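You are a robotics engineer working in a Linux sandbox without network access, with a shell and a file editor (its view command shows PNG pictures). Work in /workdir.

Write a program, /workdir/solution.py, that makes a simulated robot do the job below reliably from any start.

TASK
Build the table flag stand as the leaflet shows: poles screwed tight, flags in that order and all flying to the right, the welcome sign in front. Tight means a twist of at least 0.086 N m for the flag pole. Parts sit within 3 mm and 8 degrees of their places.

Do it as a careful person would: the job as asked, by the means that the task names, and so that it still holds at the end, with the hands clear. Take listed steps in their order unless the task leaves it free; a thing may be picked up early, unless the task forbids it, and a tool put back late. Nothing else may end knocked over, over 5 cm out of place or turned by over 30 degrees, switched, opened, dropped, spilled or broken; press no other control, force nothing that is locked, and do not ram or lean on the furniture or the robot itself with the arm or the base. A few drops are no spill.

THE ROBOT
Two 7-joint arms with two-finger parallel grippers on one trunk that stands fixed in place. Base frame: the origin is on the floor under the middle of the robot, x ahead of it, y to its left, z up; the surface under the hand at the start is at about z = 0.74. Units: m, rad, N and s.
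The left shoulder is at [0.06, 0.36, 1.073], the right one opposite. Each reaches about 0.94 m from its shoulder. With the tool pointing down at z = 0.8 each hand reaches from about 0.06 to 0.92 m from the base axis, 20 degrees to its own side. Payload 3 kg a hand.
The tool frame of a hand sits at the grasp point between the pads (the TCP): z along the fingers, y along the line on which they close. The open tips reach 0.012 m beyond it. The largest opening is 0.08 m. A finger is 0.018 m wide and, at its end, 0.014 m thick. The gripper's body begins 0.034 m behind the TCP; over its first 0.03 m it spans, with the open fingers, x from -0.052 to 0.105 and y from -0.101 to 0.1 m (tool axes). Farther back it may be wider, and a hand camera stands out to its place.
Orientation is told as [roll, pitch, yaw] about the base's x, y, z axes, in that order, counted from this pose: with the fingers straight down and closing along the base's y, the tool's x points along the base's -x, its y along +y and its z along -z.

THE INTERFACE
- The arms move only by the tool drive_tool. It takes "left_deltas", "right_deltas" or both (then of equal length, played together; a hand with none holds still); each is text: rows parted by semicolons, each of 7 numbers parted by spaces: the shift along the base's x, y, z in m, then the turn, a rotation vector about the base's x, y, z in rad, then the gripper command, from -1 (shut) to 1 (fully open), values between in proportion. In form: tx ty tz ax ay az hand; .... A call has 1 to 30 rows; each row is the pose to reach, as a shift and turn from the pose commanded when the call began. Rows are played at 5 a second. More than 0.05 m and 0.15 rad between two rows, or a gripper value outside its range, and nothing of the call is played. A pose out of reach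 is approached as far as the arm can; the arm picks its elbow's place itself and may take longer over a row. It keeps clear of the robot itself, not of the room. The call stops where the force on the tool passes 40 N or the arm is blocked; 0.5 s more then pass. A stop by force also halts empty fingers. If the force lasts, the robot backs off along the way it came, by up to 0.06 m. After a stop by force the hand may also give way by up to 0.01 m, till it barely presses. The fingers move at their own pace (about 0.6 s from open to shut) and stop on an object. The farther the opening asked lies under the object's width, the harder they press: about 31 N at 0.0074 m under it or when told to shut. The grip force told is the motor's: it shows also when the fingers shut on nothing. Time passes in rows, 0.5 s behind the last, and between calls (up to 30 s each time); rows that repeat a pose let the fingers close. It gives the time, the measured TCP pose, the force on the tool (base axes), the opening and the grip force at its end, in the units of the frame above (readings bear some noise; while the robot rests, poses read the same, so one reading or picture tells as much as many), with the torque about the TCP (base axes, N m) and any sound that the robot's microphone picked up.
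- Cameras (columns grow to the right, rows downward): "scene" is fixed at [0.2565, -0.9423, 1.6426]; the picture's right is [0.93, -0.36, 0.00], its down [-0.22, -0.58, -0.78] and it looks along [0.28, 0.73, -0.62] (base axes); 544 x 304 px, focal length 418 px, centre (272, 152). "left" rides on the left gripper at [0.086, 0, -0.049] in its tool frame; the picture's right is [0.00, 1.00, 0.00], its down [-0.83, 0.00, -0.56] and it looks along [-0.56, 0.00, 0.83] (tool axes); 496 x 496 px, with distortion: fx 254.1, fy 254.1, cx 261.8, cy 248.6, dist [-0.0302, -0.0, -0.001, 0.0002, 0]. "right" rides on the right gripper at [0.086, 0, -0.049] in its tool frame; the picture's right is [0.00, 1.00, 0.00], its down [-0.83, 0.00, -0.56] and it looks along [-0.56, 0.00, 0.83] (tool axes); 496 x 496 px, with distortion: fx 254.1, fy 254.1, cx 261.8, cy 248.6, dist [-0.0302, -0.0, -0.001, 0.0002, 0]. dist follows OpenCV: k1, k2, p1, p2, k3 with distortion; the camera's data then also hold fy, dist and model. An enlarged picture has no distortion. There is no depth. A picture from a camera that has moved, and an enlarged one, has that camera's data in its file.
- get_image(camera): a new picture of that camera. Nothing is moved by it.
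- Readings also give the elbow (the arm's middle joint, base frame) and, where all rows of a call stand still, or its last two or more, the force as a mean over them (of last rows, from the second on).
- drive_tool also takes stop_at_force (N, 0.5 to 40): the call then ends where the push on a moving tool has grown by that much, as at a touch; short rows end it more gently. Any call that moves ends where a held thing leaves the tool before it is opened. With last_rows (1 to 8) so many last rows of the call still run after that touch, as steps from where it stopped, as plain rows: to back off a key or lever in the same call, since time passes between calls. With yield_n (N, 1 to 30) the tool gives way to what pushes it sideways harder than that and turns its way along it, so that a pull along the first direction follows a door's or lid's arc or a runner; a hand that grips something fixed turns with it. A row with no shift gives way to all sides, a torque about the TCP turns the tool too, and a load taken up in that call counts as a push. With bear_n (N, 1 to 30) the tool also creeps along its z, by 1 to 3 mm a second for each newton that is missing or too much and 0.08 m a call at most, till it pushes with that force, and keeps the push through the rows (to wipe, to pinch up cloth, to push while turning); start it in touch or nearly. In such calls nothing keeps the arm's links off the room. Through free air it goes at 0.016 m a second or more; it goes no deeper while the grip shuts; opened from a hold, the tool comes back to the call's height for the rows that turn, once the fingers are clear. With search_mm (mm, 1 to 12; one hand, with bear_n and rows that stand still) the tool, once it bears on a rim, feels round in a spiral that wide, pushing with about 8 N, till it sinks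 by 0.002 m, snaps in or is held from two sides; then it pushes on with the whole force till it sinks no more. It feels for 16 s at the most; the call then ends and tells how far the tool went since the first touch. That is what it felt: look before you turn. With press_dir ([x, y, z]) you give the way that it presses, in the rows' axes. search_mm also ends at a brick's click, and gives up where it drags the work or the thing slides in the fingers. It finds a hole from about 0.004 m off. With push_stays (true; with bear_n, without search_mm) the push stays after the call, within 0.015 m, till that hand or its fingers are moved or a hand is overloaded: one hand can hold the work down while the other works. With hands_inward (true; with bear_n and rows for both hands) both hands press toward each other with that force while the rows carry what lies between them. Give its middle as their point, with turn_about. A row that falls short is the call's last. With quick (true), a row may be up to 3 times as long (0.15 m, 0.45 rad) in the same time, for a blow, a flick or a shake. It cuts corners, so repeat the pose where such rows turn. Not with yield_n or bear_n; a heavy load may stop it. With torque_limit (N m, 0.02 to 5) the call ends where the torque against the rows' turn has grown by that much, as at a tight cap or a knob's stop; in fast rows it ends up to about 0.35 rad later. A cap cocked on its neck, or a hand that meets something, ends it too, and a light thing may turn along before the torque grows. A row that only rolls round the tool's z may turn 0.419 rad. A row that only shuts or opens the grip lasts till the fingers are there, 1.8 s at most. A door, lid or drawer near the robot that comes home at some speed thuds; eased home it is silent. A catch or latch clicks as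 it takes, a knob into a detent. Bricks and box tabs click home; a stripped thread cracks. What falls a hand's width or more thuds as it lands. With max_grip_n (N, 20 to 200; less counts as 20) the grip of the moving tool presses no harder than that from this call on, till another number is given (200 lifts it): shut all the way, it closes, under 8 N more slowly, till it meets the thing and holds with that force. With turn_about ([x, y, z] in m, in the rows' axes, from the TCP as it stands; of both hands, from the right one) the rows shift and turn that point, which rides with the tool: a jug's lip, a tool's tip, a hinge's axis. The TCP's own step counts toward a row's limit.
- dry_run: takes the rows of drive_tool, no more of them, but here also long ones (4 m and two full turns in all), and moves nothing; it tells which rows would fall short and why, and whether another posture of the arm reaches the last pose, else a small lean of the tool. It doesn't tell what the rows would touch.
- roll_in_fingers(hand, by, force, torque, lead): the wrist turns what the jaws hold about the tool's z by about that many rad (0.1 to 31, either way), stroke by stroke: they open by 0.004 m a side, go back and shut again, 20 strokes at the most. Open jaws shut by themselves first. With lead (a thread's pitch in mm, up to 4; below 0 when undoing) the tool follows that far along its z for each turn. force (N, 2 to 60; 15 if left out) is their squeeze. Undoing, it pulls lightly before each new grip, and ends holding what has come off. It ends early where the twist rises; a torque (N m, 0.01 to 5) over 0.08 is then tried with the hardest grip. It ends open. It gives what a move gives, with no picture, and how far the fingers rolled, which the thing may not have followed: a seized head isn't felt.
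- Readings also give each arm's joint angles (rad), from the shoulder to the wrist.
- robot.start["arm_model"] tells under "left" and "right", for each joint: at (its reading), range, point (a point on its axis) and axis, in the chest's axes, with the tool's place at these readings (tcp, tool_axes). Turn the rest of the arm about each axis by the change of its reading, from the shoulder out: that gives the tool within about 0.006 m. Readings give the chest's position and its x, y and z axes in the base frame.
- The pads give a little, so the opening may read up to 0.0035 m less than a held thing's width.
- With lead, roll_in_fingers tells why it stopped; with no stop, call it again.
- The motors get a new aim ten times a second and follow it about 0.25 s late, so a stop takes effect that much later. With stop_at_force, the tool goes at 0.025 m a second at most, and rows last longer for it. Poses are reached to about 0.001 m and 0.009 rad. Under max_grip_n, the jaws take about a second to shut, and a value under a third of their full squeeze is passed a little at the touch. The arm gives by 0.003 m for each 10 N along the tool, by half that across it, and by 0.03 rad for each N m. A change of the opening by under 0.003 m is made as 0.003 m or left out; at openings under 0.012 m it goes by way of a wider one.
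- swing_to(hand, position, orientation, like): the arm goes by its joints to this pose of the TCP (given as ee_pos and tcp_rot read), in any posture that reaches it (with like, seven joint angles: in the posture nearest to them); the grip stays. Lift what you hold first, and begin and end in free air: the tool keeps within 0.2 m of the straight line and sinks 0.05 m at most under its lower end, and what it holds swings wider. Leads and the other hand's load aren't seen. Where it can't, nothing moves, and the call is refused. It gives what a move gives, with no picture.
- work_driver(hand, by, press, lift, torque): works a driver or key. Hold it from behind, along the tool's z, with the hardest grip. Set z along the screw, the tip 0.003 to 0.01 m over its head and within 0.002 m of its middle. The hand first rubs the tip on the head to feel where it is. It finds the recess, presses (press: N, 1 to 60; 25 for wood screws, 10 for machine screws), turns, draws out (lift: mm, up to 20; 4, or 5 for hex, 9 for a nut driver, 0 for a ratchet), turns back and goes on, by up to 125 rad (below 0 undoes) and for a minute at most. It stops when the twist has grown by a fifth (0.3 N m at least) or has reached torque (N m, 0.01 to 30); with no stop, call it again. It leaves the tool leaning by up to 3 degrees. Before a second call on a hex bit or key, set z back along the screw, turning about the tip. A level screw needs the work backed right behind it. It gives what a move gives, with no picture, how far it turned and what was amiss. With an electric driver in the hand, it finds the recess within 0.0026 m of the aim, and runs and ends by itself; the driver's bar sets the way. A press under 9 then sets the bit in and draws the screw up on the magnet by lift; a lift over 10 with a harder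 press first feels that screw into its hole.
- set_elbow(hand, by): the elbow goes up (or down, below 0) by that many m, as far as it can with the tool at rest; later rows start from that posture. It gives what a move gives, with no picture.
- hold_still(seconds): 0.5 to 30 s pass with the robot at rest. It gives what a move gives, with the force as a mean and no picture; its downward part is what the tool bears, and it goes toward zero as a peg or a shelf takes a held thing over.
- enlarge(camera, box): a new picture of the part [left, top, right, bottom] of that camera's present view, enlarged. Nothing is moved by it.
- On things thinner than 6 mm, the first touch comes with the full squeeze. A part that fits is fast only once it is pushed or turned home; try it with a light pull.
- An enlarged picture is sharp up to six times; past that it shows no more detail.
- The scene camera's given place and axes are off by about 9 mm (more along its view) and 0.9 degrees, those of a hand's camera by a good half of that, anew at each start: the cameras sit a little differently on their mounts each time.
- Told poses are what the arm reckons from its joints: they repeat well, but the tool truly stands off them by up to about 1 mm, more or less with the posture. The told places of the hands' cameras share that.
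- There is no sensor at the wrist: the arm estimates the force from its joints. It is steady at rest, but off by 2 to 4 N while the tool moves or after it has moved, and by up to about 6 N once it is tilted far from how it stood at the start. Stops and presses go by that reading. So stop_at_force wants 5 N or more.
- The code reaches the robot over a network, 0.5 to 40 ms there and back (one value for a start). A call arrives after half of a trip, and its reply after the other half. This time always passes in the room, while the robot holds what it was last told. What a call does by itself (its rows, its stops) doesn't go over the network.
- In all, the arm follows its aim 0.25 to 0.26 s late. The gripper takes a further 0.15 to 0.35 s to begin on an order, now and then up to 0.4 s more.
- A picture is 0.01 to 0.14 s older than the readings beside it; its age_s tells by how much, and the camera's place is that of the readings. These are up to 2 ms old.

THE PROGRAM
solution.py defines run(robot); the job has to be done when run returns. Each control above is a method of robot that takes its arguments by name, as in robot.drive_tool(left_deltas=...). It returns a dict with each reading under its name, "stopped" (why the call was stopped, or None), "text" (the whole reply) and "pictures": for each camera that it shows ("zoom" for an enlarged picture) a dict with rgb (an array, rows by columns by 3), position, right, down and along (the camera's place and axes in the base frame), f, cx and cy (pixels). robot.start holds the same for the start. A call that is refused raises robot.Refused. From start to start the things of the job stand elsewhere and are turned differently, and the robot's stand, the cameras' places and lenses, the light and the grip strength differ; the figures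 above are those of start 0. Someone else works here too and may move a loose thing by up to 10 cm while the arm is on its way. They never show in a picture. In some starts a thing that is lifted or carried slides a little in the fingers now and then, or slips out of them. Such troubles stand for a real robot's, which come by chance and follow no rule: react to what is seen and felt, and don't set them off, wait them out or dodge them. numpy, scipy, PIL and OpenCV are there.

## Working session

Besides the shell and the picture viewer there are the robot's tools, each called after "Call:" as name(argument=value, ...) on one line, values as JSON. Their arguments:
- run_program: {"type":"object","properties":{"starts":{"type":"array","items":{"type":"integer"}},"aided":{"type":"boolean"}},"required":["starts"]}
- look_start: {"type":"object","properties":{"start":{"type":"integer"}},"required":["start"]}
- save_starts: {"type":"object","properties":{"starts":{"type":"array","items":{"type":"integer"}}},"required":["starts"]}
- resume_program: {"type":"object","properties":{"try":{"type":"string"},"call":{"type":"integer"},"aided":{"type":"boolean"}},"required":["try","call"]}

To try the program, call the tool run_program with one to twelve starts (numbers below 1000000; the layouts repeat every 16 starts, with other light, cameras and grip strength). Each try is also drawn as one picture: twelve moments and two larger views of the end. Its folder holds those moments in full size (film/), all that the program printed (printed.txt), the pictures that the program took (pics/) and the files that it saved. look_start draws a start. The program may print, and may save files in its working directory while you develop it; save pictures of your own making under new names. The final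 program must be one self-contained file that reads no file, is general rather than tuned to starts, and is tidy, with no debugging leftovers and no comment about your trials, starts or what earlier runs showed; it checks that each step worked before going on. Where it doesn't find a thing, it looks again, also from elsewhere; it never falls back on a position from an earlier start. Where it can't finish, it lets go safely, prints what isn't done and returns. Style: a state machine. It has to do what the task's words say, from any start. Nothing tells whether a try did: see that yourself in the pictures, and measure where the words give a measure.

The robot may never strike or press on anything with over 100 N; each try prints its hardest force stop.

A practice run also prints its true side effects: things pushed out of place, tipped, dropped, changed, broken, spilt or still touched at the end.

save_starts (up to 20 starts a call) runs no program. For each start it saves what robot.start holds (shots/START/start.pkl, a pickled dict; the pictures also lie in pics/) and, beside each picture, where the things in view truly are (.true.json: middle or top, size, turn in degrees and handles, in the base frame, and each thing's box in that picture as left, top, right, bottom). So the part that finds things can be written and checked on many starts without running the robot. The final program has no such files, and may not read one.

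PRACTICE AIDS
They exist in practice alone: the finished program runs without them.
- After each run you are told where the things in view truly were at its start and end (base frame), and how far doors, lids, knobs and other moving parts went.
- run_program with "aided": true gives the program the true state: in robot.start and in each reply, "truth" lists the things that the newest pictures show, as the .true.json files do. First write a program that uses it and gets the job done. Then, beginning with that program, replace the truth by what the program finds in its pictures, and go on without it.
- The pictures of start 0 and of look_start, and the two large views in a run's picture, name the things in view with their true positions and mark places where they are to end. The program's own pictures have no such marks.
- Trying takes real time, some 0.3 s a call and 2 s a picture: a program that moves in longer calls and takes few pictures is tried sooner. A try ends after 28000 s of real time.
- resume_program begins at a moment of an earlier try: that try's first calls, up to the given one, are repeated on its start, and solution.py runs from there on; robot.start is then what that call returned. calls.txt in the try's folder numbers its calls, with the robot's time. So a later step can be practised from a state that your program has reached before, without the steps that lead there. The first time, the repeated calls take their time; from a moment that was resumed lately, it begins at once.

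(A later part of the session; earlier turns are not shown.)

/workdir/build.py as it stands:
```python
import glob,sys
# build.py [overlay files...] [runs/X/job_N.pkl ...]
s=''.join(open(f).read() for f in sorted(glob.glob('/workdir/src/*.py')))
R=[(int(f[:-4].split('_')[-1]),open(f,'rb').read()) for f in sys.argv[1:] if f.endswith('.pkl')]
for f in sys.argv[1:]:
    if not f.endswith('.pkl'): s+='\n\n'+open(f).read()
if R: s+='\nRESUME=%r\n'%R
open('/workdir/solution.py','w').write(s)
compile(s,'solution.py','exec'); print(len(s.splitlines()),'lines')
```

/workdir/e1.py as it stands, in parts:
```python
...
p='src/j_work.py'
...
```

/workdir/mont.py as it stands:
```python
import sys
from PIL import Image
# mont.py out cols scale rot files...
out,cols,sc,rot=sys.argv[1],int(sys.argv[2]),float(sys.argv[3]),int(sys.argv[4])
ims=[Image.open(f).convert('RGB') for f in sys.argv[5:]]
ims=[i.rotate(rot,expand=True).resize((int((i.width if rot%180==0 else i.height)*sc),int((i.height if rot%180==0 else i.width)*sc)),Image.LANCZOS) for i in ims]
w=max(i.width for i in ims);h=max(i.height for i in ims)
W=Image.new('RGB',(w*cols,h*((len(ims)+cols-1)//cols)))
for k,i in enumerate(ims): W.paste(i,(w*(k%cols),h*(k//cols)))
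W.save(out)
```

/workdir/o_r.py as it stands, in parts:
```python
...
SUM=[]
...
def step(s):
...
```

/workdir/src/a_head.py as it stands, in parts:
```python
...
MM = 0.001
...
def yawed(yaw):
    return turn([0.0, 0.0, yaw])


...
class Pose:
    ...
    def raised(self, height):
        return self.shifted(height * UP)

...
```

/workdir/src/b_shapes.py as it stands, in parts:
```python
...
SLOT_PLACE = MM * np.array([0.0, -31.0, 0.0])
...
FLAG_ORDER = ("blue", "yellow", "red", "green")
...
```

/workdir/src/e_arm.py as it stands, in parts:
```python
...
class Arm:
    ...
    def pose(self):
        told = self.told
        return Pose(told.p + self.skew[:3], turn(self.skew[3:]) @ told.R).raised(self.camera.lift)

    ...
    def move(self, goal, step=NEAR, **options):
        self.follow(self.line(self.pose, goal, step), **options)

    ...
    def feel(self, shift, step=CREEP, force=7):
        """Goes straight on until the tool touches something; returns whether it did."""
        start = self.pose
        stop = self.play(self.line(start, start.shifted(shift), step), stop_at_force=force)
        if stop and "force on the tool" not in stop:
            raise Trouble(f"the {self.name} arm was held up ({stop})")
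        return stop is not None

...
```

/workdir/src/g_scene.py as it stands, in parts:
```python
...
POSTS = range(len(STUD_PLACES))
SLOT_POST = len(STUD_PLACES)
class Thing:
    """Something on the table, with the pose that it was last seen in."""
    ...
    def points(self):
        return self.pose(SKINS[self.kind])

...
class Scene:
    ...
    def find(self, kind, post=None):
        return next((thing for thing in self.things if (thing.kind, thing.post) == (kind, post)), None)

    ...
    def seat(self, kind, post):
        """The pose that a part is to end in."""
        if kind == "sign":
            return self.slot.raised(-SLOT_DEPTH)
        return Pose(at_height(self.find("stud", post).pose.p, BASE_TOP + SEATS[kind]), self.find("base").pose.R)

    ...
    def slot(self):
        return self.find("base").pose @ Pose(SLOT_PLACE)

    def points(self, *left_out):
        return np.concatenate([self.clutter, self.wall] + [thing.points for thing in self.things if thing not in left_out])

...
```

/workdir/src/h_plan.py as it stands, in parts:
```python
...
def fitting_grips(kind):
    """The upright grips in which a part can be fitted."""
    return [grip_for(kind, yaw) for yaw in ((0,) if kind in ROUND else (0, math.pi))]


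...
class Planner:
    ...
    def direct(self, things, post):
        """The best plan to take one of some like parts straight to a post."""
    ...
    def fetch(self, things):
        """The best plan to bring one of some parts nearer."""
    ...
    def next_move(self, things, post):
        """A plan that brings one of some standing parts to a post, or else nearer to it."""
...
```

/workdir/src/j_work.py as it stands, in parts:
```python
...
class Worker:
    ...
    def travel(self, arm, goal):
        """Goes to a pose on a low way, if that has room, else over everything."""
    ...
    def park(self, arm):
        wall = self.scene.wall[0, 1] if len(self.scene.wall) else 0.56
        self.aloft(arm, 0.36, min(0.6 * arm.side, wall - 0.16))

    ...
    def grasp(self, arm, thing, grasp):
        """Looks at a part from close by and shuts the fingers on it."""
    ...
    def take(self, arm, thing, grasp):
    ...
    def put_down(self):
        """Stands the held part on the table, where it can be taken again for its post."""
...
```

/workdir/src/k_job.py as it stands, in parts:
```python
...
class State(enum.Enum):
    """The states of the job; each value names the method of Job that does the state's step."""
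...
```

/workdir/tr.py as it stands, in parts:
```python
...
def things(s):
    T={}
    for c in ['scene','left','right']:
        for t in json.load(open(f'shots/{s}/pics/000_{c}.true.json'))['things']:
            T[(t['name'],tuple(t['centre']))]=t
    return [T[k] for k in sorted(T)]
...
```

```bash
cd /workdir && grep " T " runs/036_start14/printed.txt | tail -20; for f in o_x.py o_y.py o_z.py o_c.py; do echo "--- $f"; cat $f | cut -c1-220; done; cat o_log.py | cut -c1-220
```

```text
   T ball finial [0.544, -0.121, 0.755] -33.0 0
   T welcome sign [0.608, -0.129, 0.764] -91.0 0
   T flag pole [0.66, 0.043, 0.871] 50.0 0
   T flag pole [0.567, 0.08, 0.871] 108.0 0
   T weighted flag base [0.518, 0.091, 0.764] -22.0 0
   T rosette [0.567, 0.08, 0.774] 91.0 0
   T table flag [0.418, 0.14, 0.921] -20.0 1
   T ball finial [0.66, 0.044, 0.967] 168.0 0
   T rosette [0.382, 0.153, 0.774] 31.0 0
   T table flag [0.511, 0.102, 0.921] -21.0 1
   T ball finial [0.474, 0.117, 0.967] 13.0 0
   T rosette [0.475, 0.116, 0.774] -89.0 0
   T table flag [0.603, 0.064, 0.921] -24.0 1
   T ball finial [0.381, 0.154, 0.967] -43.0 2
   T rosette [0.661, 0.043, 0.774] 46.0 0
   T table flag [0.697, 0.029, 0.921] -21.0 1
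   T ball finial [0.567, 0.08, 0.967] 80.0 0
   T welcome sign [0.507, 0.063, 0.778] -22.0 5
   T flag pole [0.66, 0.043, 0.871] 50.0 0
   T flag pole [0.567, 0.08, 0.871] 108.0 0
--- o_x.py
STOP=lambda job,e: job.setbacks>2 or job.plan.thing is not None and job.plan.thing.kind!='rosette' and 'slipped' in str(e)
--- o_y.py
def main(job):
    sc=job.scene; rng=np.random.default_rng(int(1e4*job.robot.start['left_ee_pos'][0]) if 'RESUME' not in globals() else 0)
    if not hasattr(job,'todo'): job.todo=[['finial','sign','pole','flag'],['sign','flag','finial','pole'],['pole','finial','flag','sign'],['flag','pole','sign','finial']][rng.integers(4)][:NDROP]
    while True:
        n=0
        if 'RESUME' in globals(): job.todo=[]
        while job.state is not State.CHOOSE or job.load or sc.fallen() or any(t.doubts for t in sc.things):
            n+=1
            if job.setbacks>3 or n>25 or job.state is State.END or job.state is State.TAKE: SUM.append('GIVE UP'); save(job); return
            job.state=job.step()
        if not job.todo: return
        job.setbacks=0; kind=job.todo.pop(0)
        ts=[t for t in sc.at_hand(kind) if t.colour in(None,'green') and not t.fetched]
        t=ts[rng.integers(len(ts))]; p=job.plan=job.planner.fetch([t])
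        try:
            if p.cost==math.inf: continue
            if p.swing: job.swing(t,p.swing); p=job.planner.fetch([t])
            if p.cost==math.inf or p.swing: continue
            job.take(p.arm,t,p.grasp); a=p.arm
            up=a.pulled_in(a.pose.shifted([*rng.uniform(-0.012,0.012,2),rng.uniform(0.01,0.06)]))
            if kind=='finial': up=a.pulled_in(Pose(up.p,turn([0.6,0,0])@up.R))
            a.move(up); a.loaded=False; a.jaws(0.03); a.loaded=True
        except Trouble as e: print('real trouble',e)
        print('DROP',kind); SUM.append('%d DROP %s'%(job.robot.n,kind)); job.aim=None; job.state=State.RECOVER
NDROP=2
--- o_z.py
def main(job):
    while job.state is not State.CHOOSE: job.state=job.step()
    sign=job.scene.loose('sign')[0]; rng=np.random.default_rng(int(abs(sign.pose.p[1])*1e4))
    plan=job.planner.fetch([sign]); job.take(plan.arm,sign,plan.grasp); arm=plan.arm
    over=job.planner.put_down(arm,sign,job.grip).raised(0.035); job.travel(arm,over@job.grip)
    for k in range(24):
        if job.lower(TABLE+5*MM,2*MM)<2*MM: job.lower(TABLE-1.5*MM,Arm.CREEP)
        job.unload(Pose(at_height(job.load_pose.p,TABLE),yawed(job.load_pose.yaw)))
        held=arm.opening; ops=[]
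        for o in (held+5.5*MM,3.8*MM,7.2*MM,WIDE['sign']):
            arm.jaws(o); ops.append((round(arm.opening*1000,1),float(arm.reading('grasp_force'))))
        print('trial',k,round(math.degrees(arm.pose.lean)),ops)
        arm.move(arm.pose.raised(0.055),10*MM)
        try: job.sight(arm,sign,8*MM)
        except Trouble: SUM.append('toppled in trial %d %s'%(k,ops)); return
        opts=[g for g in (grip_for('sign',y,p).raised(4*MM) for y in (0,math.pi) for p in np.radians([15,25,-15,-25])) if job.planner.grasp(arm,sign,g,job.scene.points(sign))[0]<4 and (sign.pose@g).R[:,1]@arm.pose.R[:,1]
        g=opts[rng.integers(len(opts))]; job.take(arm,sign,sign.pose@g)
    SUM.append('no topple')
--- o_c.py
CLUTTER=np.array([[0.234, -0.676, 0.745], [0.234, -0.676, 0.765], [0.234, -0.676, 0.785], [0.234, -0.676, 0.805], [0.234, -0.676, 0.825], [0.234, -0.676, 0.845], [0.234, -0.676, 0.865], [0.234, -0.666, 0.745], [0.234, -0
import pickle,time,os,traceback
np.set_printoptions(precision=2,suppress=True,linewidth=220)
class Logged:
    def __init__(s,robot,n=0): s._r=robot; s.n=n; s.start=robot.start; s.Refused=robot.Refused; s.last=robot.start
    def __getattr__(s,k):
        f=getattr(s._r,k)
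        def g(**kw):
            s.n+=1; o=f(**kw)
            if k not in('enlarge','get_image','dry_run'):
                s.last=o
                h=kw.get('hand') or ('left' if 'left_deltas' in kw else 'right'); ex={a:b for a,b in kw.items() if 'deltas' not in a and a not in('hand','position','orientation','like')}
                rows=kw.get(h+'_deltas','').split(';')
                if VERB or ex or o['stopped']:
                    print('  #%d %s %s n%d %s p%s F%s T%s op%.1f g%.0f %s'%(s.n,k[:5],h[0],len(rows),ex or '',np.round(np.array(o[h+'_ee_pos'])*1000,1).tolist(),o[h+'_contact_force'],o[h+'_wrist_torque'],o[h+'_opening']*
                          {a:b for a,b in o.items() if not a.startswith(('left','right','chest','stopped')) and a not in('text','stopped','clock','pictures','truth')} or '')
            return o
        return g
VERB=False; LOG=[None]; FITS=[]
_fit=fit
def fit(views,shape,guess,feature,spread,reach,behind=(),pivot=ORIGIN):
    p,q=_fit(views,shape,guess,feature,spread,reach,behind,pivot)
    if spread[0]!=30 and shape is not SIGN_EDGE:
        d=guess.inverse()@p; n=LOG[0].n; v=views[-1]; name='fit_%03d_%d'%(n,len(FITS)); FITS.append(name)
        print('  %s q%.2f d%s r%s'%(name,q,d.p*1000,np.round(turn_of(d.R)*1000)))
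        im=v.rgb[...,::-1].copy(); m=cv2.dilate(v.cover(v.hand_pieces()+list(behind)),np.ones((7,7),np.uint8))
        P,_=outline(v,[p(x) for x in shape],m,5.0)
        for x in v.project(P): cv2.circle(im,tuple(np.round(x).astype(int)),1,(255,0,255),-1)
        im=im[::-1,::-1].copy(); cv2.putText(im,'%s %.2f'%(name[4:],q),(5,22),0,0.7,(255,255,255),2); cv2.imwrite(name+'.jpg',im)
        pickle.dump(dump((views,shape,guess,spread,reach,list(behind),pivot,getattr(feature,'__name__',''),[c.cell_contents for c in feature.__closure__ or ()])),open(name+'.pkl','wb'))
    return p,q
def dump(o,memo=None):
    memo={} if memo is None else memo
    if type(o) in(list,tuple): return type(o)(dump(x,memo) for x in o)
    if isinstance(o,dict): return {k:dump(v,memo) for k,v in o.items() if k not in('pictures','truth') }
    if isinstance(o,Logged): return {'@':'robot'}
    if isinstance(o,State): return {'@':'State','v':o.name}
    if isinstance(o,Plan): return {'@':'Plan','v':[dump(x,memo) for x in o]}
    if type(o).__name__ in globals() and type(o) is globals()[type(o).__name__] and hasattr(o,'__dict__') and not isinstance(o,Rotation):
        if id(o) not in memo:
            memo[id(o)]=d={'@':type(o).__name__}; d.update({k:dump(v,memo) for k,v in o.__dict__.items() if k!='views'})
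        return memo[id(o)]
    return o
def undump(o,robot=None,memo=None):
    memo={} if memo is None else memo
    if isinstance(o,(list,tuple)): return type(o)(undump(x,robot,memo) for x in o)
    if isinstance(o,dict):
        if o.get('@')=='robot': return robot
        if o.get('@')=='State': return State[o['v']]
        if o.get('@')=='Plan': return Plan(*undump(o['v'],robot,memo))
        if '@' in o:
            if id(o) not in memo:
                c=globals()[o['@']]; memo[id(o)]=x=c.__new__(c); x.__dict__.update({k:undump(v,robot,memo) for k,v in o.items() if k!='@'})
            return memo[id(o)]
        return {k:undump(v,robot,memo) for k,v in o.items()}
    return o
def checkpoint(job,name=''):
    print('== checkpoint',job.robot.n,name); pickle.dump(dump(job),open('job_%03d.pkl'%job.robot.n,'wb'))
def begin(robot):
    if 'RESUME' in globals():
        def far(x):
            rp=max((a['reply'] for a in pickle.loads(x[1])['arms']),key=lambda q:q['clock'])
            return sum(np.abs(np.subtract(rp[h+'_ee_pos'],robot.start[h+'_ee_pos'])).sum() for h in HANDS)+1e-4*abs(rp['clock']-robot.start['clock'])
        n,b=min(RESUME,key=far); print('resume',n)
        r=LOG[0]=Logged(robot,n); job=undump(pickle.loads(b),r); job.views=[]
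        for a in job.arms: a.reply=robot.start
        for t in job.scene.things: t.__dict__={**Thing('pole',None).__dict__,**t.__dict__}
        job.scene.__dict__.setdefault('front',0.3)
        return job
    LOG[0]=Logged(robot); return Job(LOG[0])
def snap(arm,name,pts,margin):
    v=arm.look(pts,margin); cv2.imwrite('snap_%03d_%s.jpg'%(LOG[0].n,name),v.rgb[::-1,::-1,::-1]); return v
```

```bash
cd /workdir && ls runs/054_start104/pics | grep png | tail -14 | tr '\n' ' '; ls runs/054_start96/pics | grep png | tail -14 | tr '\n' ' '; python mont.py v/m.png 4 0.8 0 runs/054_start104/pics/{667,673,683}_zoom.png $(ls runs/054_start96/pics/*png | tail -12 | head -5); grep -n "def edge_on_sign" -A32 src/*.py | cut -d- -f3- | cut -c1-170
```

```text
650_zoom.png 667_zoom.png 673_zoom.png 683_zoom.png 687_zoom.png 692_zoom.png 696_zoom.png 698_zoom.png 704_zoom.png 706_zoom.png 708_zoom.png 710_zoom.png 716_zoom.png 718_zoom.png 768_zoom.png 770_zoom.png 774_zoom.png 783_zoom.png 790_zoom.png 796_zoom.png 800_zoom.png 802_zoom.png 804_zoom.png 806_zoom.png 813_zoom.png 815_zoom.png 821_zoom.png 823_zoom.png src/c_vision.py:210:def edge_on_sign(view, pose):
    """Finds how far the held sign has slid from a pose.  Its hand's camera sees it as a thin line, so three corners have to tell.

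    Returns the pose and how clearly the corners show, from 0 to 1.
    """
    near = math.copysign(60, pose.inverse()(view.eye.p)[0])
    slope = np.dstack([cv2.Sobel(tint, -1, 0, 1) for tint in view.tints()]) / 8
    x, z = np.meshgrid(np.arange(-8, 8, 0.1), np.arange(-10, 2, 0.25))
    score = -0.01 * np.abs(z) - 0.005 * np.abs(x)
    for corner, weight in (((near, 0, 35.6), 0.46), ((near, 0, 0), 0.27), ((-near, 0, 36), 0.27)):
        spots = [view.project(pose(MM * (corner + np.dstack([x, 0 * x + y, z])))) for y in (-0.7, 0, 0.7)]
        step = np.linalg.norm(np.mean([cv2.remap(slope, np.float32(it), None, cv2.INTER_CUBIC) for it in spots], 0), axis=2)
        score += weight * step / (step + 0.05)
    best = score.argmax()
    return pose @ Pose(MM * np.array([x.flat[best], 0, z.flat[best]])), score.max()


def calibrate(camera, groups, shape, place, screens):
    """Finds a camera's true place on the hand from pictures of one standing part.

    The pictures of a group share the arm's posture, and so its small error.
    Returns whether the pictures agree with each other; the camera is changed only if they do.
    """
    middle = np.concatenate(shape).mean(0)
    sights = []
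    for number, views in enumerate(groups):
        for view in views:
            pose, quality = fit([view], shape, Pose(place), brass, (30, 30, 10, 0, 0, 0), 25 * MM, screens)
            if quality > 0.5:
                sights.append((number, view, view.project(pose(middle)), view.scale(place) * MM))

    def misses(x):
        errors = MM * x[9:].reshape(-1, 3)
```

View /workdir/v/m.png

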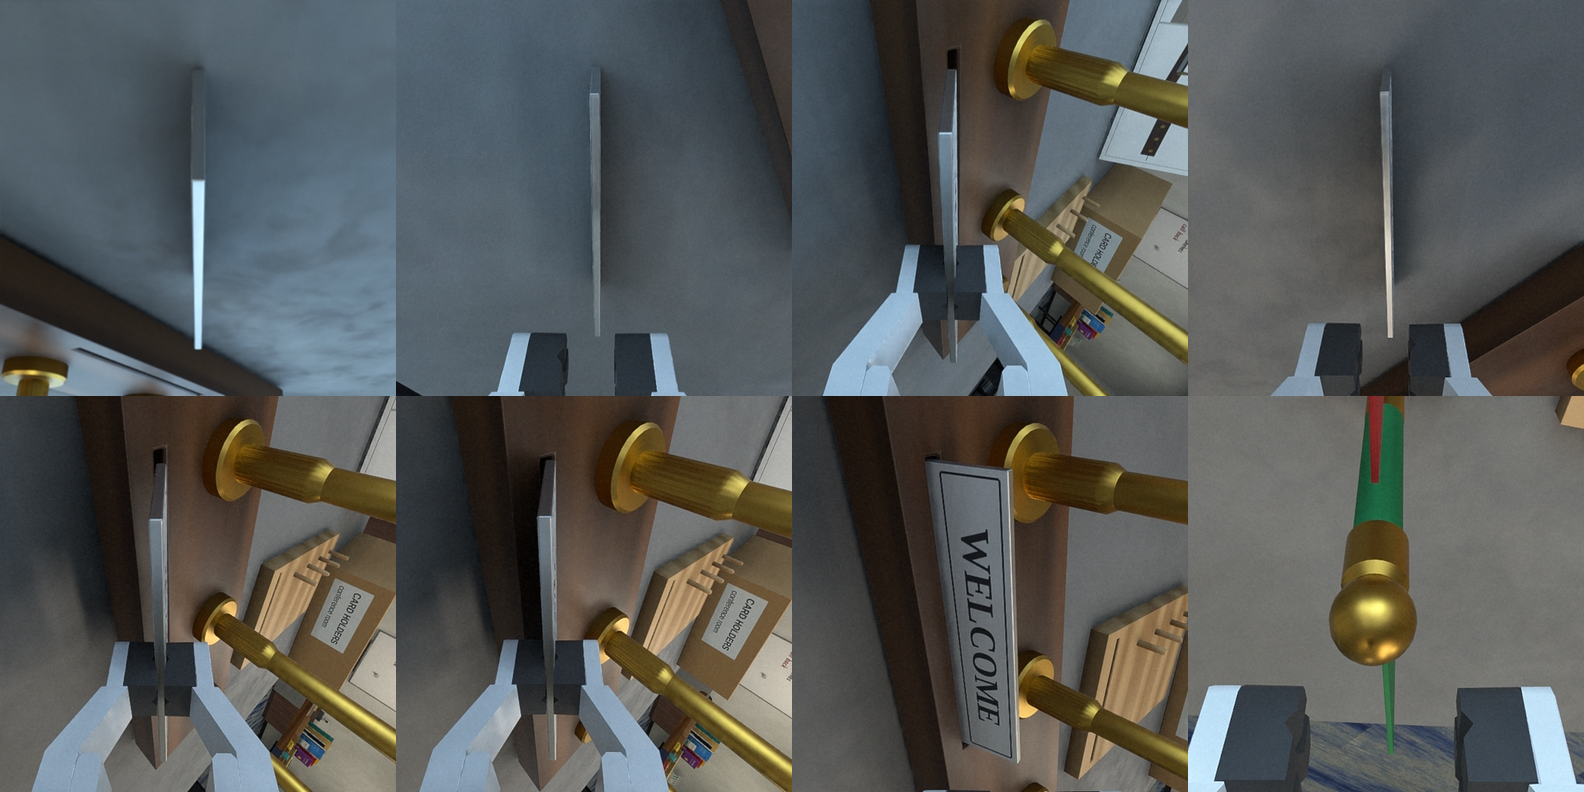

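```bash
cd /workdir && cat > o_s.py <<'EOF'
TRIALS=3
def told(job,tag):
    o=job.robot._r.get_image(camera='scene'); job.robot.n+=1; T=list(o.get('truth') or [])
    b=[t for t in T if 'base' in t['name']]; s=[t for t in T if 'sign' in t['name']]; r=[t['centre'] for t in T if t['name']=='rosette' and t['centre'][2]>0.77]
    if b and s:
        b,s=b[0],s[0]; d=yawed(math.radians(b['yaw'])).T@(np.array(s['centre'])-b['centre'])*1000-SLOT_PLACE*1000
        SUM.append('%s tilt %s off %.1f %.1f z%.3f'%(tag,s['tilt'],d[0],d[1],s['centre'][2])); print(SUM[-1],b,s,r)
    else: SUM.append(tag+' unseen')
def main(job):
    sc=job.scene
    if 'RESUME' not in globals():
        while job.state is not State.CHOOSE: job.state=job.step()
        for post in (0,3):
            t=Thing('rosette',sc.seat('rosette',post),post=post); t.done=True; sc.things.append(t)
        while sc.step=='rosette' or job.state is not State.CHOOSE:
            if job.setbacks>3: return
            job.state=job.step()
    job.inspected=True
    for k in range(TRIALS):
        sign=[t for t in sc.things if t.kind=='sign'][0]
        fakes=[Thing(kind,sc.seat(kind,post),FLAG_ORDER[post] if kind=='flag' else None,post) for kind in ('pole','flag','finial') for post in POSTS if not sc.find(kind,post)]
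        for t in fakes: t.done=True
        if sign.post is None and not sign.fetched and not job.load and job.planner.direct([sign],SLOT_POST).cost>4 and fakes:
            sc.things+=fakes; far=job.planner.next_move([sign],SLOT_POST).cost==math.inf; sc.things=[t for t in sc.things if t not in fakes]
            if far: p=job.planner.fetch([sign]); job.take(p.arm,sign,p.grasp); job.put_down()
        sc.things+=fakes
        while sc.step is not None:
            if job.setbacks>3: return
            if job.state is State.FIT: arm=job.holder
            job.state=job.step()
        arm=job.plan.arm; job.park(arm); told(job,'#%d'%k)
        if k==TRIALS-1: return
        sc.things=[t for t in sc.things if not (t.kind in('pole','flag','finial') and t.post is not None)]
        sign.pose=sc.seat('sign',SLOT_POST); sign.post=None; sign.done=False
        grip=min(fitting_grips('sign'),key=lambda g:job.planner.grasp(arm,sign,g,sc.points(sign))[0])
        job.take(arm,sign,sign.pose@grip); job.put_down(); job.state=State.CHOOSE
EOF
python build.py o_log.py o_r.py o_s.py
```

```text
2902 lines
```

Call:
run_program(starts=[96,104,99,102], aided=true)

```text
start 96: the program ran to its end; ended at 486 s after 300 calls; force stops 0; side effects: none; picture: runs/055_start96/film.png
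truly, at the start (base frame, m): weighted flag base middle [0.588, 0.049, 0.764], turned -86.0 degrees; rosette middle [0.802, 0.139, 0.744], turned 99.0 degrees; table flag middle [0.893, -0.121, 0.784], turned -98.0 degrees; ball finial middle [0.62, -0.326, 0.755], turned 144.0 degrees; rosette middle [0.727, 0.231, 0.744], turned -109.0 degrees; table flag middle [0.853, -0.116, 0.784], turned -98.0 degrees; ball finial middle [0.691, 0.069, 0.755], turned 54.0 degrees; rosette middle [0.8, 0.243, 0.744], turned -117.0 degrees; table flag middle [0.814, -0.11, 0.784], turned -98.0 degrees; ball finial middle [0.795, 0.073, 0.755], turned -69.0 degrees; rosette middle [0.778, -0.284, 0.744], turned 23.0 degrees; table flag middle [0.774, -0.105, 0.784], turned -98.0 degrees; ball finial middle [0.704, -0.291, 0.755], turned 58.0 degrees; welcome sign middle [0.729, -0.104, 0.764], turned -98.0 degrees; flag pole middle [0.651, 0.404, 0.839], turned 76.0 degrees; flag pole middle [0.718, 0.386, 0.839], turned 76.0 degrees
truly, at the end (base frame, m): weighted flag base middle [0.588, 0.049, 0.764], turned -86.0 degrees; rosette middle [0.593, 0.1, 0.774], turned 103.0 degrees; table flag middle [0.893, -0.121, 0.784], turned -98.0 degrees; ball finial middle [0.62, -0.326, 0.755], turned 144.0 degrees; rosette middle [0.727, 0.231, 0.744], turned -109.0 degrees; table flag middle [0.853, -0.116, 0.784], turned -98.0 degrees; ball finial middle [0.691, 0.069, 0.755], turned 54.0 degrees; rosette middle [0.8, 0.243, 0.744], turned -117.0 degrees; table flag middle [0.814, -0.11, 0.784], turned -98.0 degrees; ball finial middle [0.795, 0.073, 0.755], turned -69.0 degrees; rosette middle [0.599, -0.001, 0.774], turned 42.0 degrees; table flag middle [0.774, -0.105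, 0.784], turned -98.0 degrees; ball finial middle [0.704, -0.291, 0.755], turned 58.0 degrees; welcome sign middle [0.558, 0.046, 0.778], turned -86.0 degrees; flag pole middle [0.651, 0.404, 0.839], turned 76.0 degrees; flag pole middle [0.718, 0.386, 0.839], turned 76.0 degrees
                                                                                                                                                                                                                                                                                                                                                                                                                                                                                                                                                                                                                                                                                                                                                                                                                                                                                                                                                                                                                                                                                                                                                                                                                                                                                                                                                                                                                                                                                                                                                                                                                                                                                                                                                                                                                                                                                                                                                                                                                                                                                                                                                                                                      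                                                                                                                                                                                                                               
SUM 300 17 w510 #0 tilt 0 off 0.9 0.9 z0.778; 211!CHECK sign: a sign is not where it was expected; #1 tilt 5 off 1.0 1.9 z0.778; #2 tilt 0 off 0.9 0.9 z0.778

start 104: the program ran to its end; ended at 450 s after 263 calls; force stops 0; side effects: none; picture: runs/055_start104/film.png
truly, at the start (base frame, m): weighted flag base middle [0.565, 0.1, 0.764], turned -90.0 degrees; rosette middle [0.699, 0.16, 0.744], turned -140.0 degrees; table flag middle [0.821, -0.168, 0.784], turned -92.0 degrees; ball finial middle [0.361, 0.008, 0.755], turned -153.0 degrees; rosette middle [0.476, -0.011, 0.744], turned -75.0 degrees; table flag middle [0.781, -0.167, 0.784], turned -92.0 degrees; ball finial middle [0.709, 0.071, 0.755], turned 173.0 degrees; rosette middle [0.756, -0.002, 0.744], turned -84.0 degrees; table flag middle [0.741, -0.165, 0.784], turned -92.0 degrees; ball finial middle [0.475, -0.06, 0.755], turned 43.0 degrees; rosette middle [0.68, -0.047, 0.744], turned -122.0 degrees; table flag middle [0.701, -0.164, 0.784], turned -92.0 degrees; ball finial middle [0.629, -0.272, 0.755], turned -147.0 degrees; welcome sign middle [0.656, -0.168, 0.764], turned -92.0 degrees; flag pole middle [0.562, 0.473, 0.839], turned 50.0 degrees; flag pole middle [0.616, 0.429, 0.839], turned 50.0 degrees
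truly, at the end (base frame, m): weighted flag base middle [0.565, 0.1, 0.764], turned -90.0 degrees; rosette middle [0.699, 0.16, 0.744], turned -140.0 degrees; table flag middle [0.821, -0.168, 0.784], turned -92.0 degrees; ball finial middle [0.361, 0.008, 0.755], turned -153.0 degrees; rosette middle [0.573, 0.15, 0.774], turned -90.0 degrees; table flag middle [0.781, -0.167, 0.784], turned -92.0 degrees; ball finial middle [0.709, 0.071, 0.755], turned 173.0 degrees; rosette middle [0.573, 0.05, 0.774], turned -37.0 degrees; table flag middle [0.741, -0.165, 0.784], turned -92.0 degrees; ball finial middle [0.475, -0.06, 0.755], turned 43.0 degrees; rosette middle [0.68, -0.047, 0.744], turned -122.0 degrees; table flag middle [0.701, -0.164, 0.784], turned -92.0 degrees; ball finial middle [0.629, -0.272, 0.755], turned -147.0 degrees; welcome sign middle [0.535, 0.099, 0.778], turned -90.0 degrees; flag pole middle [0.562, 0.473, 0.839], turned 50.0 degrees; flag pole middle [0.616, 0.429, 0.839], turned 50.0 degrees
                                                                                                                                                                                                                                                                                                                                                                                                                                                                                                                                                                                                                                                                                                                                                                                                                                                                                                                                                                                                                                                                                                                                                                                                                                                                                                                                                                                                             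                                                                                                                                                                                                                                                                                                                                                                                                                                                                                                                                                                                                                                                                                                                                                                                                                                                                                                                                                                                                                                                                            
SUM 263 17 w484 #0 tilt 5 off 1.0 1.0 z0.778; #1 tilt 3 off -0.0 1.0 z0.778; #2 tilt 4 off 1.0 1.0 z0.778

start 99: the program ran to its end; ended at 486 s after 278 calls; force stops 0; side effects: none; picture: runs/055_start99/film.png
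truly, at the start (base frame, m): weighted flag base middle [0.565, 0.05, 0.764], turned -90.0 degrees; rosette middle [0.479, -0.007, 0.744], turned -11.0 degrees; table flag middle [0.825, -0.207, 0.784], turned -92.0 degrees; ball finial middle [0.491, -0.393, 0.755], turned -67.0 degrees; rosette middle [0.456, 0.049, 0.744], turned -82.0 degrees; table flag middle [0.785, -0.206, 0.784], turned -92.0 degrees; ball finial middle [0.69, -0.054, 0.755], turned -81.0 degrees; rosette middle [0.719, 0.189, 0.744], turned 124.0 degrees; table flag middle [0.745, -0.204, 0.784], turned -92.0 degrees; ball finial middle [0.789, -0.348, 0.755], turned 88.0 degrees; rosette middle [0.736, -0.018, 0.744], turned -161.0 degrees; table flag middle [0.705, -0.203, 0.784], turned -92.0 degrees; ball finial middle [0.603, -0.361, 0.755], turned 157.0 degrees; welcome sign middle [0.66, -0.206, 0.764], turned -92.0 degrees; flag pole middle [0.729, 0.387, 0.839], turned 62.0 degrees; flag pole middle [0.791, 0.354, 0.839], turned 62.0 degrees
truly, at the end (base frame, m): weighted flag base middle [0.565, 0.05, 0.764], turned -90.0 degrees; rosette middle [0.572, 0.1, 0.774], turned -72.0 degrees; table flag middle [0.825, -0.207, 0.784], turned -92.0 degrees; ball finial middle [0.491, -0.393, 0.755], turned -67.0 degrees; rosette middle [0.456, 0.049, 0.744], turned -82.0 degrees; table flag middle [0.785, -0.206, 0.784], turned -92.0 degrees; ball finial middle [0.69, -0.054, 0.755], turned -81.0 degrees; rosette middle [0.719, 0.189, 0.744], turned 124.0 degrees; table flag middle [0.745, -0.204, 0.784], turned -92.0 degrees; ball finial middle [0.789, -0.348, 0.755], turned 88.0 degrees; rosette middle [0.572, 0.0, 0.774], turned -160.0 degrees; table flag middle [0.705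, -0.203, 0.784], turned -92.0 degrees; ball finial middle [0.603, -0.361, 0.755], turned 157.0 degrees; welcome sign middle [0.398, -0.043, 0.741], turned -45.0 degrees; flag pole middle [0.729, 0.387, 0.839], turned 62.0 degrees; flag pole middle [0.791, 0.354, 0.839], turned 62.0 degrees
                                                                                                                                                                                                                                                                                                                                                                                                                                                                                                                                                                                                                                                                                                                                                                                                                                                                                                                                                                                                                                                                                                                                                                                                                                                                                                                                                                                                                                                                                                                                                                                                                                                                                                                                                                                                                                                                                                                                                                                                                                                                                                                                              
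SUM 278 4 w514 145!PUT_DOWN sign: a sign is not where it was expected; 186 PICK_UP; 199 HAND_OVER; #0 tilt 0 off -0.0 1.0 z0.778; CRASH shape)
                 ~~~~~~~~~~~~^^^^^^^^^^^^^^^^^^^^^^^^^^^^^^^^^^^^^^^^^^^^^^^^^^^^^^^^^^^^^^^^^^^^^^^^^^^^^^^^^^^^^^^^^^^^^^^^^
  File "solution.py", line 1907, in measure
    raise Trouble(f"a {thing.kind} is not where it was expected")
<run_path>.Trouble: a sign is not where it was expected

start 102: the program ran to its end; ended at 531 s after 313 calls; force stops 0; side effects: none; picture: runs/055_start102/film.png
truly, at the start (base frame, m): weighted flag base middle [0.615, 0.2, 0.764], turned -90.0 degrees; rosette middle [0.463, 0.218, 0.744], turned 61.0 degrees; table flag middle [0.86, -0.065, 0.784], turned -90.0 degrees; ball finial middle [0.442, 0.087, 0.755], turned 139.0 degrees; rosette middle [0.79, 0.227, 0.744], turned 175.0 degrees; table flag middle [0.82, -0.065, 0.784], turned -90.0 degrees; rosette middle [0.83, 0.37, 0.744], turned -90.0 degrees; table flag middle [0.78, -0.065, 0.784], turned -90.0 degrees; ball finial middle [0.697, -0.233, 0.755], turned -3.0 degrees; rosette middle [0.713, 0.257, 0.744], turned -68.0 degrees; table flag middle [0.74, -0.065, 0.784], turned -90.0 degrees; ball finial middle [0.559, -0.052, 0.755], turned -135.0 degrees; welcome sign middle [0.695, -0.07, 0.764], turned -90.0 degrees; flag pole middle [0.53, 0.584, 0.839], turned 80.0 degrees; flag pole middle [0.599, 0.572, 0.839], turned 80.0 degrees; flag pole middle [0.518, 0.515, 0.839], turned 80.0 degrees
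truly, at the end (base frame, m): weighted flag base middle [0.615, 0.2, 0.764], turned -90.0 degrees; rosette middle [0.623, 0.15, 0.774], turned -14.0 degrees; table flag middle [0.86, -0.065, 0.784], turned -90.0 degrees; ball finial middle [0.442, 0.087, 0.755], turned 139.0 degrees; rosette middle [0.871, 0.185, 0.744], turned 175.0 degrees; table flag middle [0.82, -0.065, 0.784], turned -90.0 degrees; rosette middle [0.83, 0.37, 0.744], turned -90.0 degrees; table flag middle [0.78, -0.065, 0.784], turned -90.0 degrees; ball finial middle [0.697, -0.233, 0.755], turned -3.0 degrees; rosette middle [0.623, 0.25, 0.774], turned 53.0 degrees; table flag middle [0.74, -0.065, 0.784], turned -90.0 degrees; ball finial middle [0.559, -0.052, 0.755], turned -135.0 degrees; welcome sign middle [0.585, 0.199, 0.778], turned -90.0 degrees; flag pole middle [0.53, 0.584, 0.839], turned 80.0 degrees; flag pole middle [0.599, 0.572, 0.839], turned 80.0 degrees; flag pole middle [0.518, 0.515, 0.839], turned 80.0 degrees
                                                                                                                                                                                                                                                                                                                                                                                                                                                                                                                                                                                                                                                                                                                                                                                                                                                                                                                                                                                                                                                                                                                                                                                                                                                                                                                                                                                                                         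                                                                                                                                                                                                                                                                                                                                                                                                                                                                                                                                                                                                                                                                                                                                                                                                                                                                                                                                                                                                     
SUM 313 17 w568 84!TAKE rosette: a rosette is not where it was expected; #0 tilt 0 off -1.0 -0.0 z0.778; #1 tilt 3 off -0.0 1.0 z0.778; #2 tilt 3 off 1.0 1.0 z0.778
```

```bash
cd /workdir && ls runs/055_start104/job_* | tail -3 && cat > o_s2.py <<'EOF'
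def main(job):
    sc=job.scene; sign=[t for t in sc.things if t.kind=='sign'][0]
    sc.things=[t for t in sc.things if not (t.kind in('pole','flag','finial') and t.post is not None)]
    sign.pose=sc.seat('sign',SLOT_POST); arm=job.plan.arm
    grip=min(fitting_grips('sign'),key=lambda g:job.planner.grasp(arm,sign,g,sc.points(sign))[0])
    g=(sign.pose@grip).raised(6*MM); arm.asked=0.02
    job.travel(arm,g.raised(0.05)); back=sc.slot.R[:,1]
    for side in (1,-1,1,-1):
        arm.move(g); arm.feel(side*0.018*back,force=6); print('went',(arm.pose.p-g.p)@back*1000)
        arm.move(g,3*MM); arm.move(g.raised(0.05)); job.park(arm); told(job,'side %d'%side); job.travel(arm,g.raised(0.05))
    job.park(arm)
EOF
python build.py o_log.py o_r.py o_s.py o_s2.py $(ls runs/055_start104/job_* | tail -1)
```

```text
runs/055_start104/job_197.pkl
runs/055_start104/job_238.pkl
runs/055_start104/job_244.pkl
2917 lines
```

Call:
resume_program(try="055_start104", call=263, aided=true)

```text
start 104: the program ran to its end; ended at 451 s after 1 calls; force stops 0; side effects: none; picture: runs/056_start104/film.png
truly, at the start (base frame, m): weighted flag base middle [0.565, 0.1, 0.764], turned -90.0 degrees; rosette middle [0.699, 0.16, 0.744], turned -140.0 degrees; table flag middle [0.821, -0.168, 0.784], turned -92.0 degrees; ball finial middle [0.361, 0.008, 0.755], turned -153.0 degrees; rosette middle [0.476, -0.011, 0.744], turned -75.0 degrees; table flag middle [0.781, -0.167, 0.784], turned -92.0 degrees; ball finial middle [0.709, 0.071, 0.755], turned 173.0 degrees; rosette middle [0.756, -0.002, 0.744], turned -84.0 degrees; table flag middle [0.741, -0.165, 0.784], turned -92.0 degrees; ball finial middle [0.475, -0.06, 0.755], turned 43.0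 degrees; rosette middle [0.68, -0.047, 0.744], turned -122.0 degrees; table flag middle [0.701, -0.164, 0.784], turned -92.0 degrees; ball finial middle [0.629, -0.272, 0.755], turned -147.0 degrees; welcome sign middle [0.656, -0.168, 0.764], turned -92.0 degrees; flag pole middle [0.562, 0.473, 0.839], turned 50.0 degrees; flag pole middle [0.616, 0.429, 0.839], turned 50.0 degrees
truly, at the end (base frame, m): weighted flag base middle [0.565, 0.1, 0.764], turned -90.0 degrees; rosette middle [0.699, 0.16, 0.744], turned -140.0 degrees; table flag middle [0.821, -0.168, 0.784], turned -92.0 degrees; ball finial middle [0.361, 0.008, 0.755], turned -153.0 degrees; rosette middle [0.573, 0.15, 0.774], turned -90.0 degrees; table flag middle [0.781, -0.167, 0.784], turned -92.0 degrees; ball finial middle [0.709, 0.071, 0.755], turned 173.0 degrees; rosette middle [0.573, 0.05, 0.774], turned -37.0 degrees; table flag middle [0.741, -0.165, 0.784], turned -92.0 degrees; ball finial middle [0.475, -0.06, 0.755], turned 43.0 degrees; rosette middle [0.68, -0.047, 0.744], turned -122.0 degrees; table flag middle [0.701, -0.164, 0.784], turned -92.0 degrees; ball finial middle [0.629, -0.272, 0.755], turned -147.0 degrees; welcome sign middle [0.535, 0.099, 0.778], turned -90.0 degrees; flag pole middle [0.562, 0.473, 0.839], turned 50.0 degrees; flag pole middle [0.616, 0.429, 0.839], turned 50.0 degrees
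                                                                                                                                                                                                                                                                                                                                                                                                                                                                                                                                                                                                                                                                                                                                                                                                                                                                                                                                                                                                                                                                                                                                                                                                                                                                                                                                                                                                                                                                                                                                                                                                                                                                                                                                                                                                                                                                                                                                                                                                                                                                                                                                                                                                                                                                   
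SUM 245 4 w1 CRASH , line 801, in play
    stop = self.call(self.robot.drive_tool, **{f"{self.name}_deltas": self.rows(start, batch)}, **options)
  File "solution.py", line 775, in call
    raise Trouble(f"the part has slipped out of the {self.name} hand")
<run_path>.Trouble: the part has slipped out of the left hand
```

```bash
cd /workdir && sed -i 's/^    sign.pose=sc.seat(.sign.,SLOT_POST); arm=job.plan.arm/    job.unload(sc.seat("sign",SLOT_POST),SLOT_POST); arm=job.plan.arm; arm.asked=0.02/' o_s2.py && python build.py o_log.py o_r.py o_s.py o_s2.py runs/055_start104/job_244.pkl
```

```text
2917 lines
```

Call:
resume_program(try="055_start104", call=263, aided=true)

```text
start 104: the program ran to its end; ended at 542 s after 45 calls; force stops 0; side effects: none; picture: runs/057_start104/film.png
truly, at the start (base frame, m): weighted flag base middle [0.565, 0.1, 0.764], turned -90.0 degrees; rosette middle [0.699, 0.16, 0.744], turned -140.0 degrees; table flag middle [0.821, -0.168, 0.784], turned -92.0 degrees; ball finial middle [0.361, 0.008, 0.755], turned -153.0 degrees; rosette middle [0.476, -0.011, 0.744], turned -75.0 degrees; table flag middle [0.781, -0.167, 0.784], turned -92.0 degrees; ball finial middle [0.709, 0.071, 0.755], turned 173.0 degrees; rosette middle [0.756, -0.002, 0.744], turned -84.0 degrees; table flag middle [0.741, -0.165, 0.784], turned -92.0 degrees; ball finial middle [0.475, -0.06, 0.755], turned 43.0 degrees; rosette middle [0.68, -0.047, 0.744], turned -122.0 degrees; table flag middle [0.701, -0.164, 0.784], turned -92.0 degrees; ball finial middle [0.629, -0.272, 0.755], turned -147.0 degrees; welcome sign middle [0.656, -0.168, 0.764], turned -92.0 degrees; flag pole middle [0.562, 0.473, 0.839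], turned 50.0 degrees; flag pole middle [0.616, 0.429, 0.839], turned 50.0 degrees
truly, at the end (base frame, m): weighted flag base middle [0.565, 0.1, 0.764], turned -90.0 degrees; rosette middle [0.699, 0.16, 0.744], turned -140.0 degrees; table flag middle [0.821, -0.168, 0.784], turned -92.0 degrees; ball finial middle [0.361, 0.008, 0.755], turned -153.0 degrees; rosette middle [0.573, 0.15, 0.774], turned -90.0 degrees; table flag middle [0.781, -0.167, 0.784], turned -92.0 degrees; ball finial middle [0.709, 0.071, 0.755], turned 173.0 degrees; rosette middle [0.573, 0.05, 0.774], turned -37.0 degrees; table flag middle [0.741, -0.165, 0.784], turned -92.0 degrees; ball finial middle [0.475, -0.06, 0.755], turned 43.0 degrees; rosette middle [0.68, -0.047, 0.744], turned -122.0 degrees; table flag middle [0.701, -0.164, 0.784], turned -92.0 degrees; ball finial middle [0.629, -0.272, 0.755], turned -147.0 degrees; welcome sign middle [0.532, 0.099, 0.778], turned -90.0 degrees; flag pole middle [0.562, 0.473, 0.839], turned 50.0 degrees; flag pole middle [0.616, 0.429, 0.839], turned 50.0 degrees
                                                                                                                                                                                                                                                                                                                                                                                                                                                                                                                                                                                                                                                                                                                                                                                                                                                                                                                                                                                                                                                                                                                                                                                                                                                                                                                         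                                                                                                                                                                                                                                                                                                                                                                                                                                                                                                                                                                                                                                                                                                                                                                                                                                                                                                                                                                                                                                                                                                             
SUM 289 4 w82 side 1 tilt 10 off 1.0 2.0 z0.778; side -1 tilt 10 off 1.0 -2.0 z0.778; side 1 tilt 10 off 1.0 2.0 z0.778; side -1 tilt 10 off 1.0 -2.0 z0.778
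```

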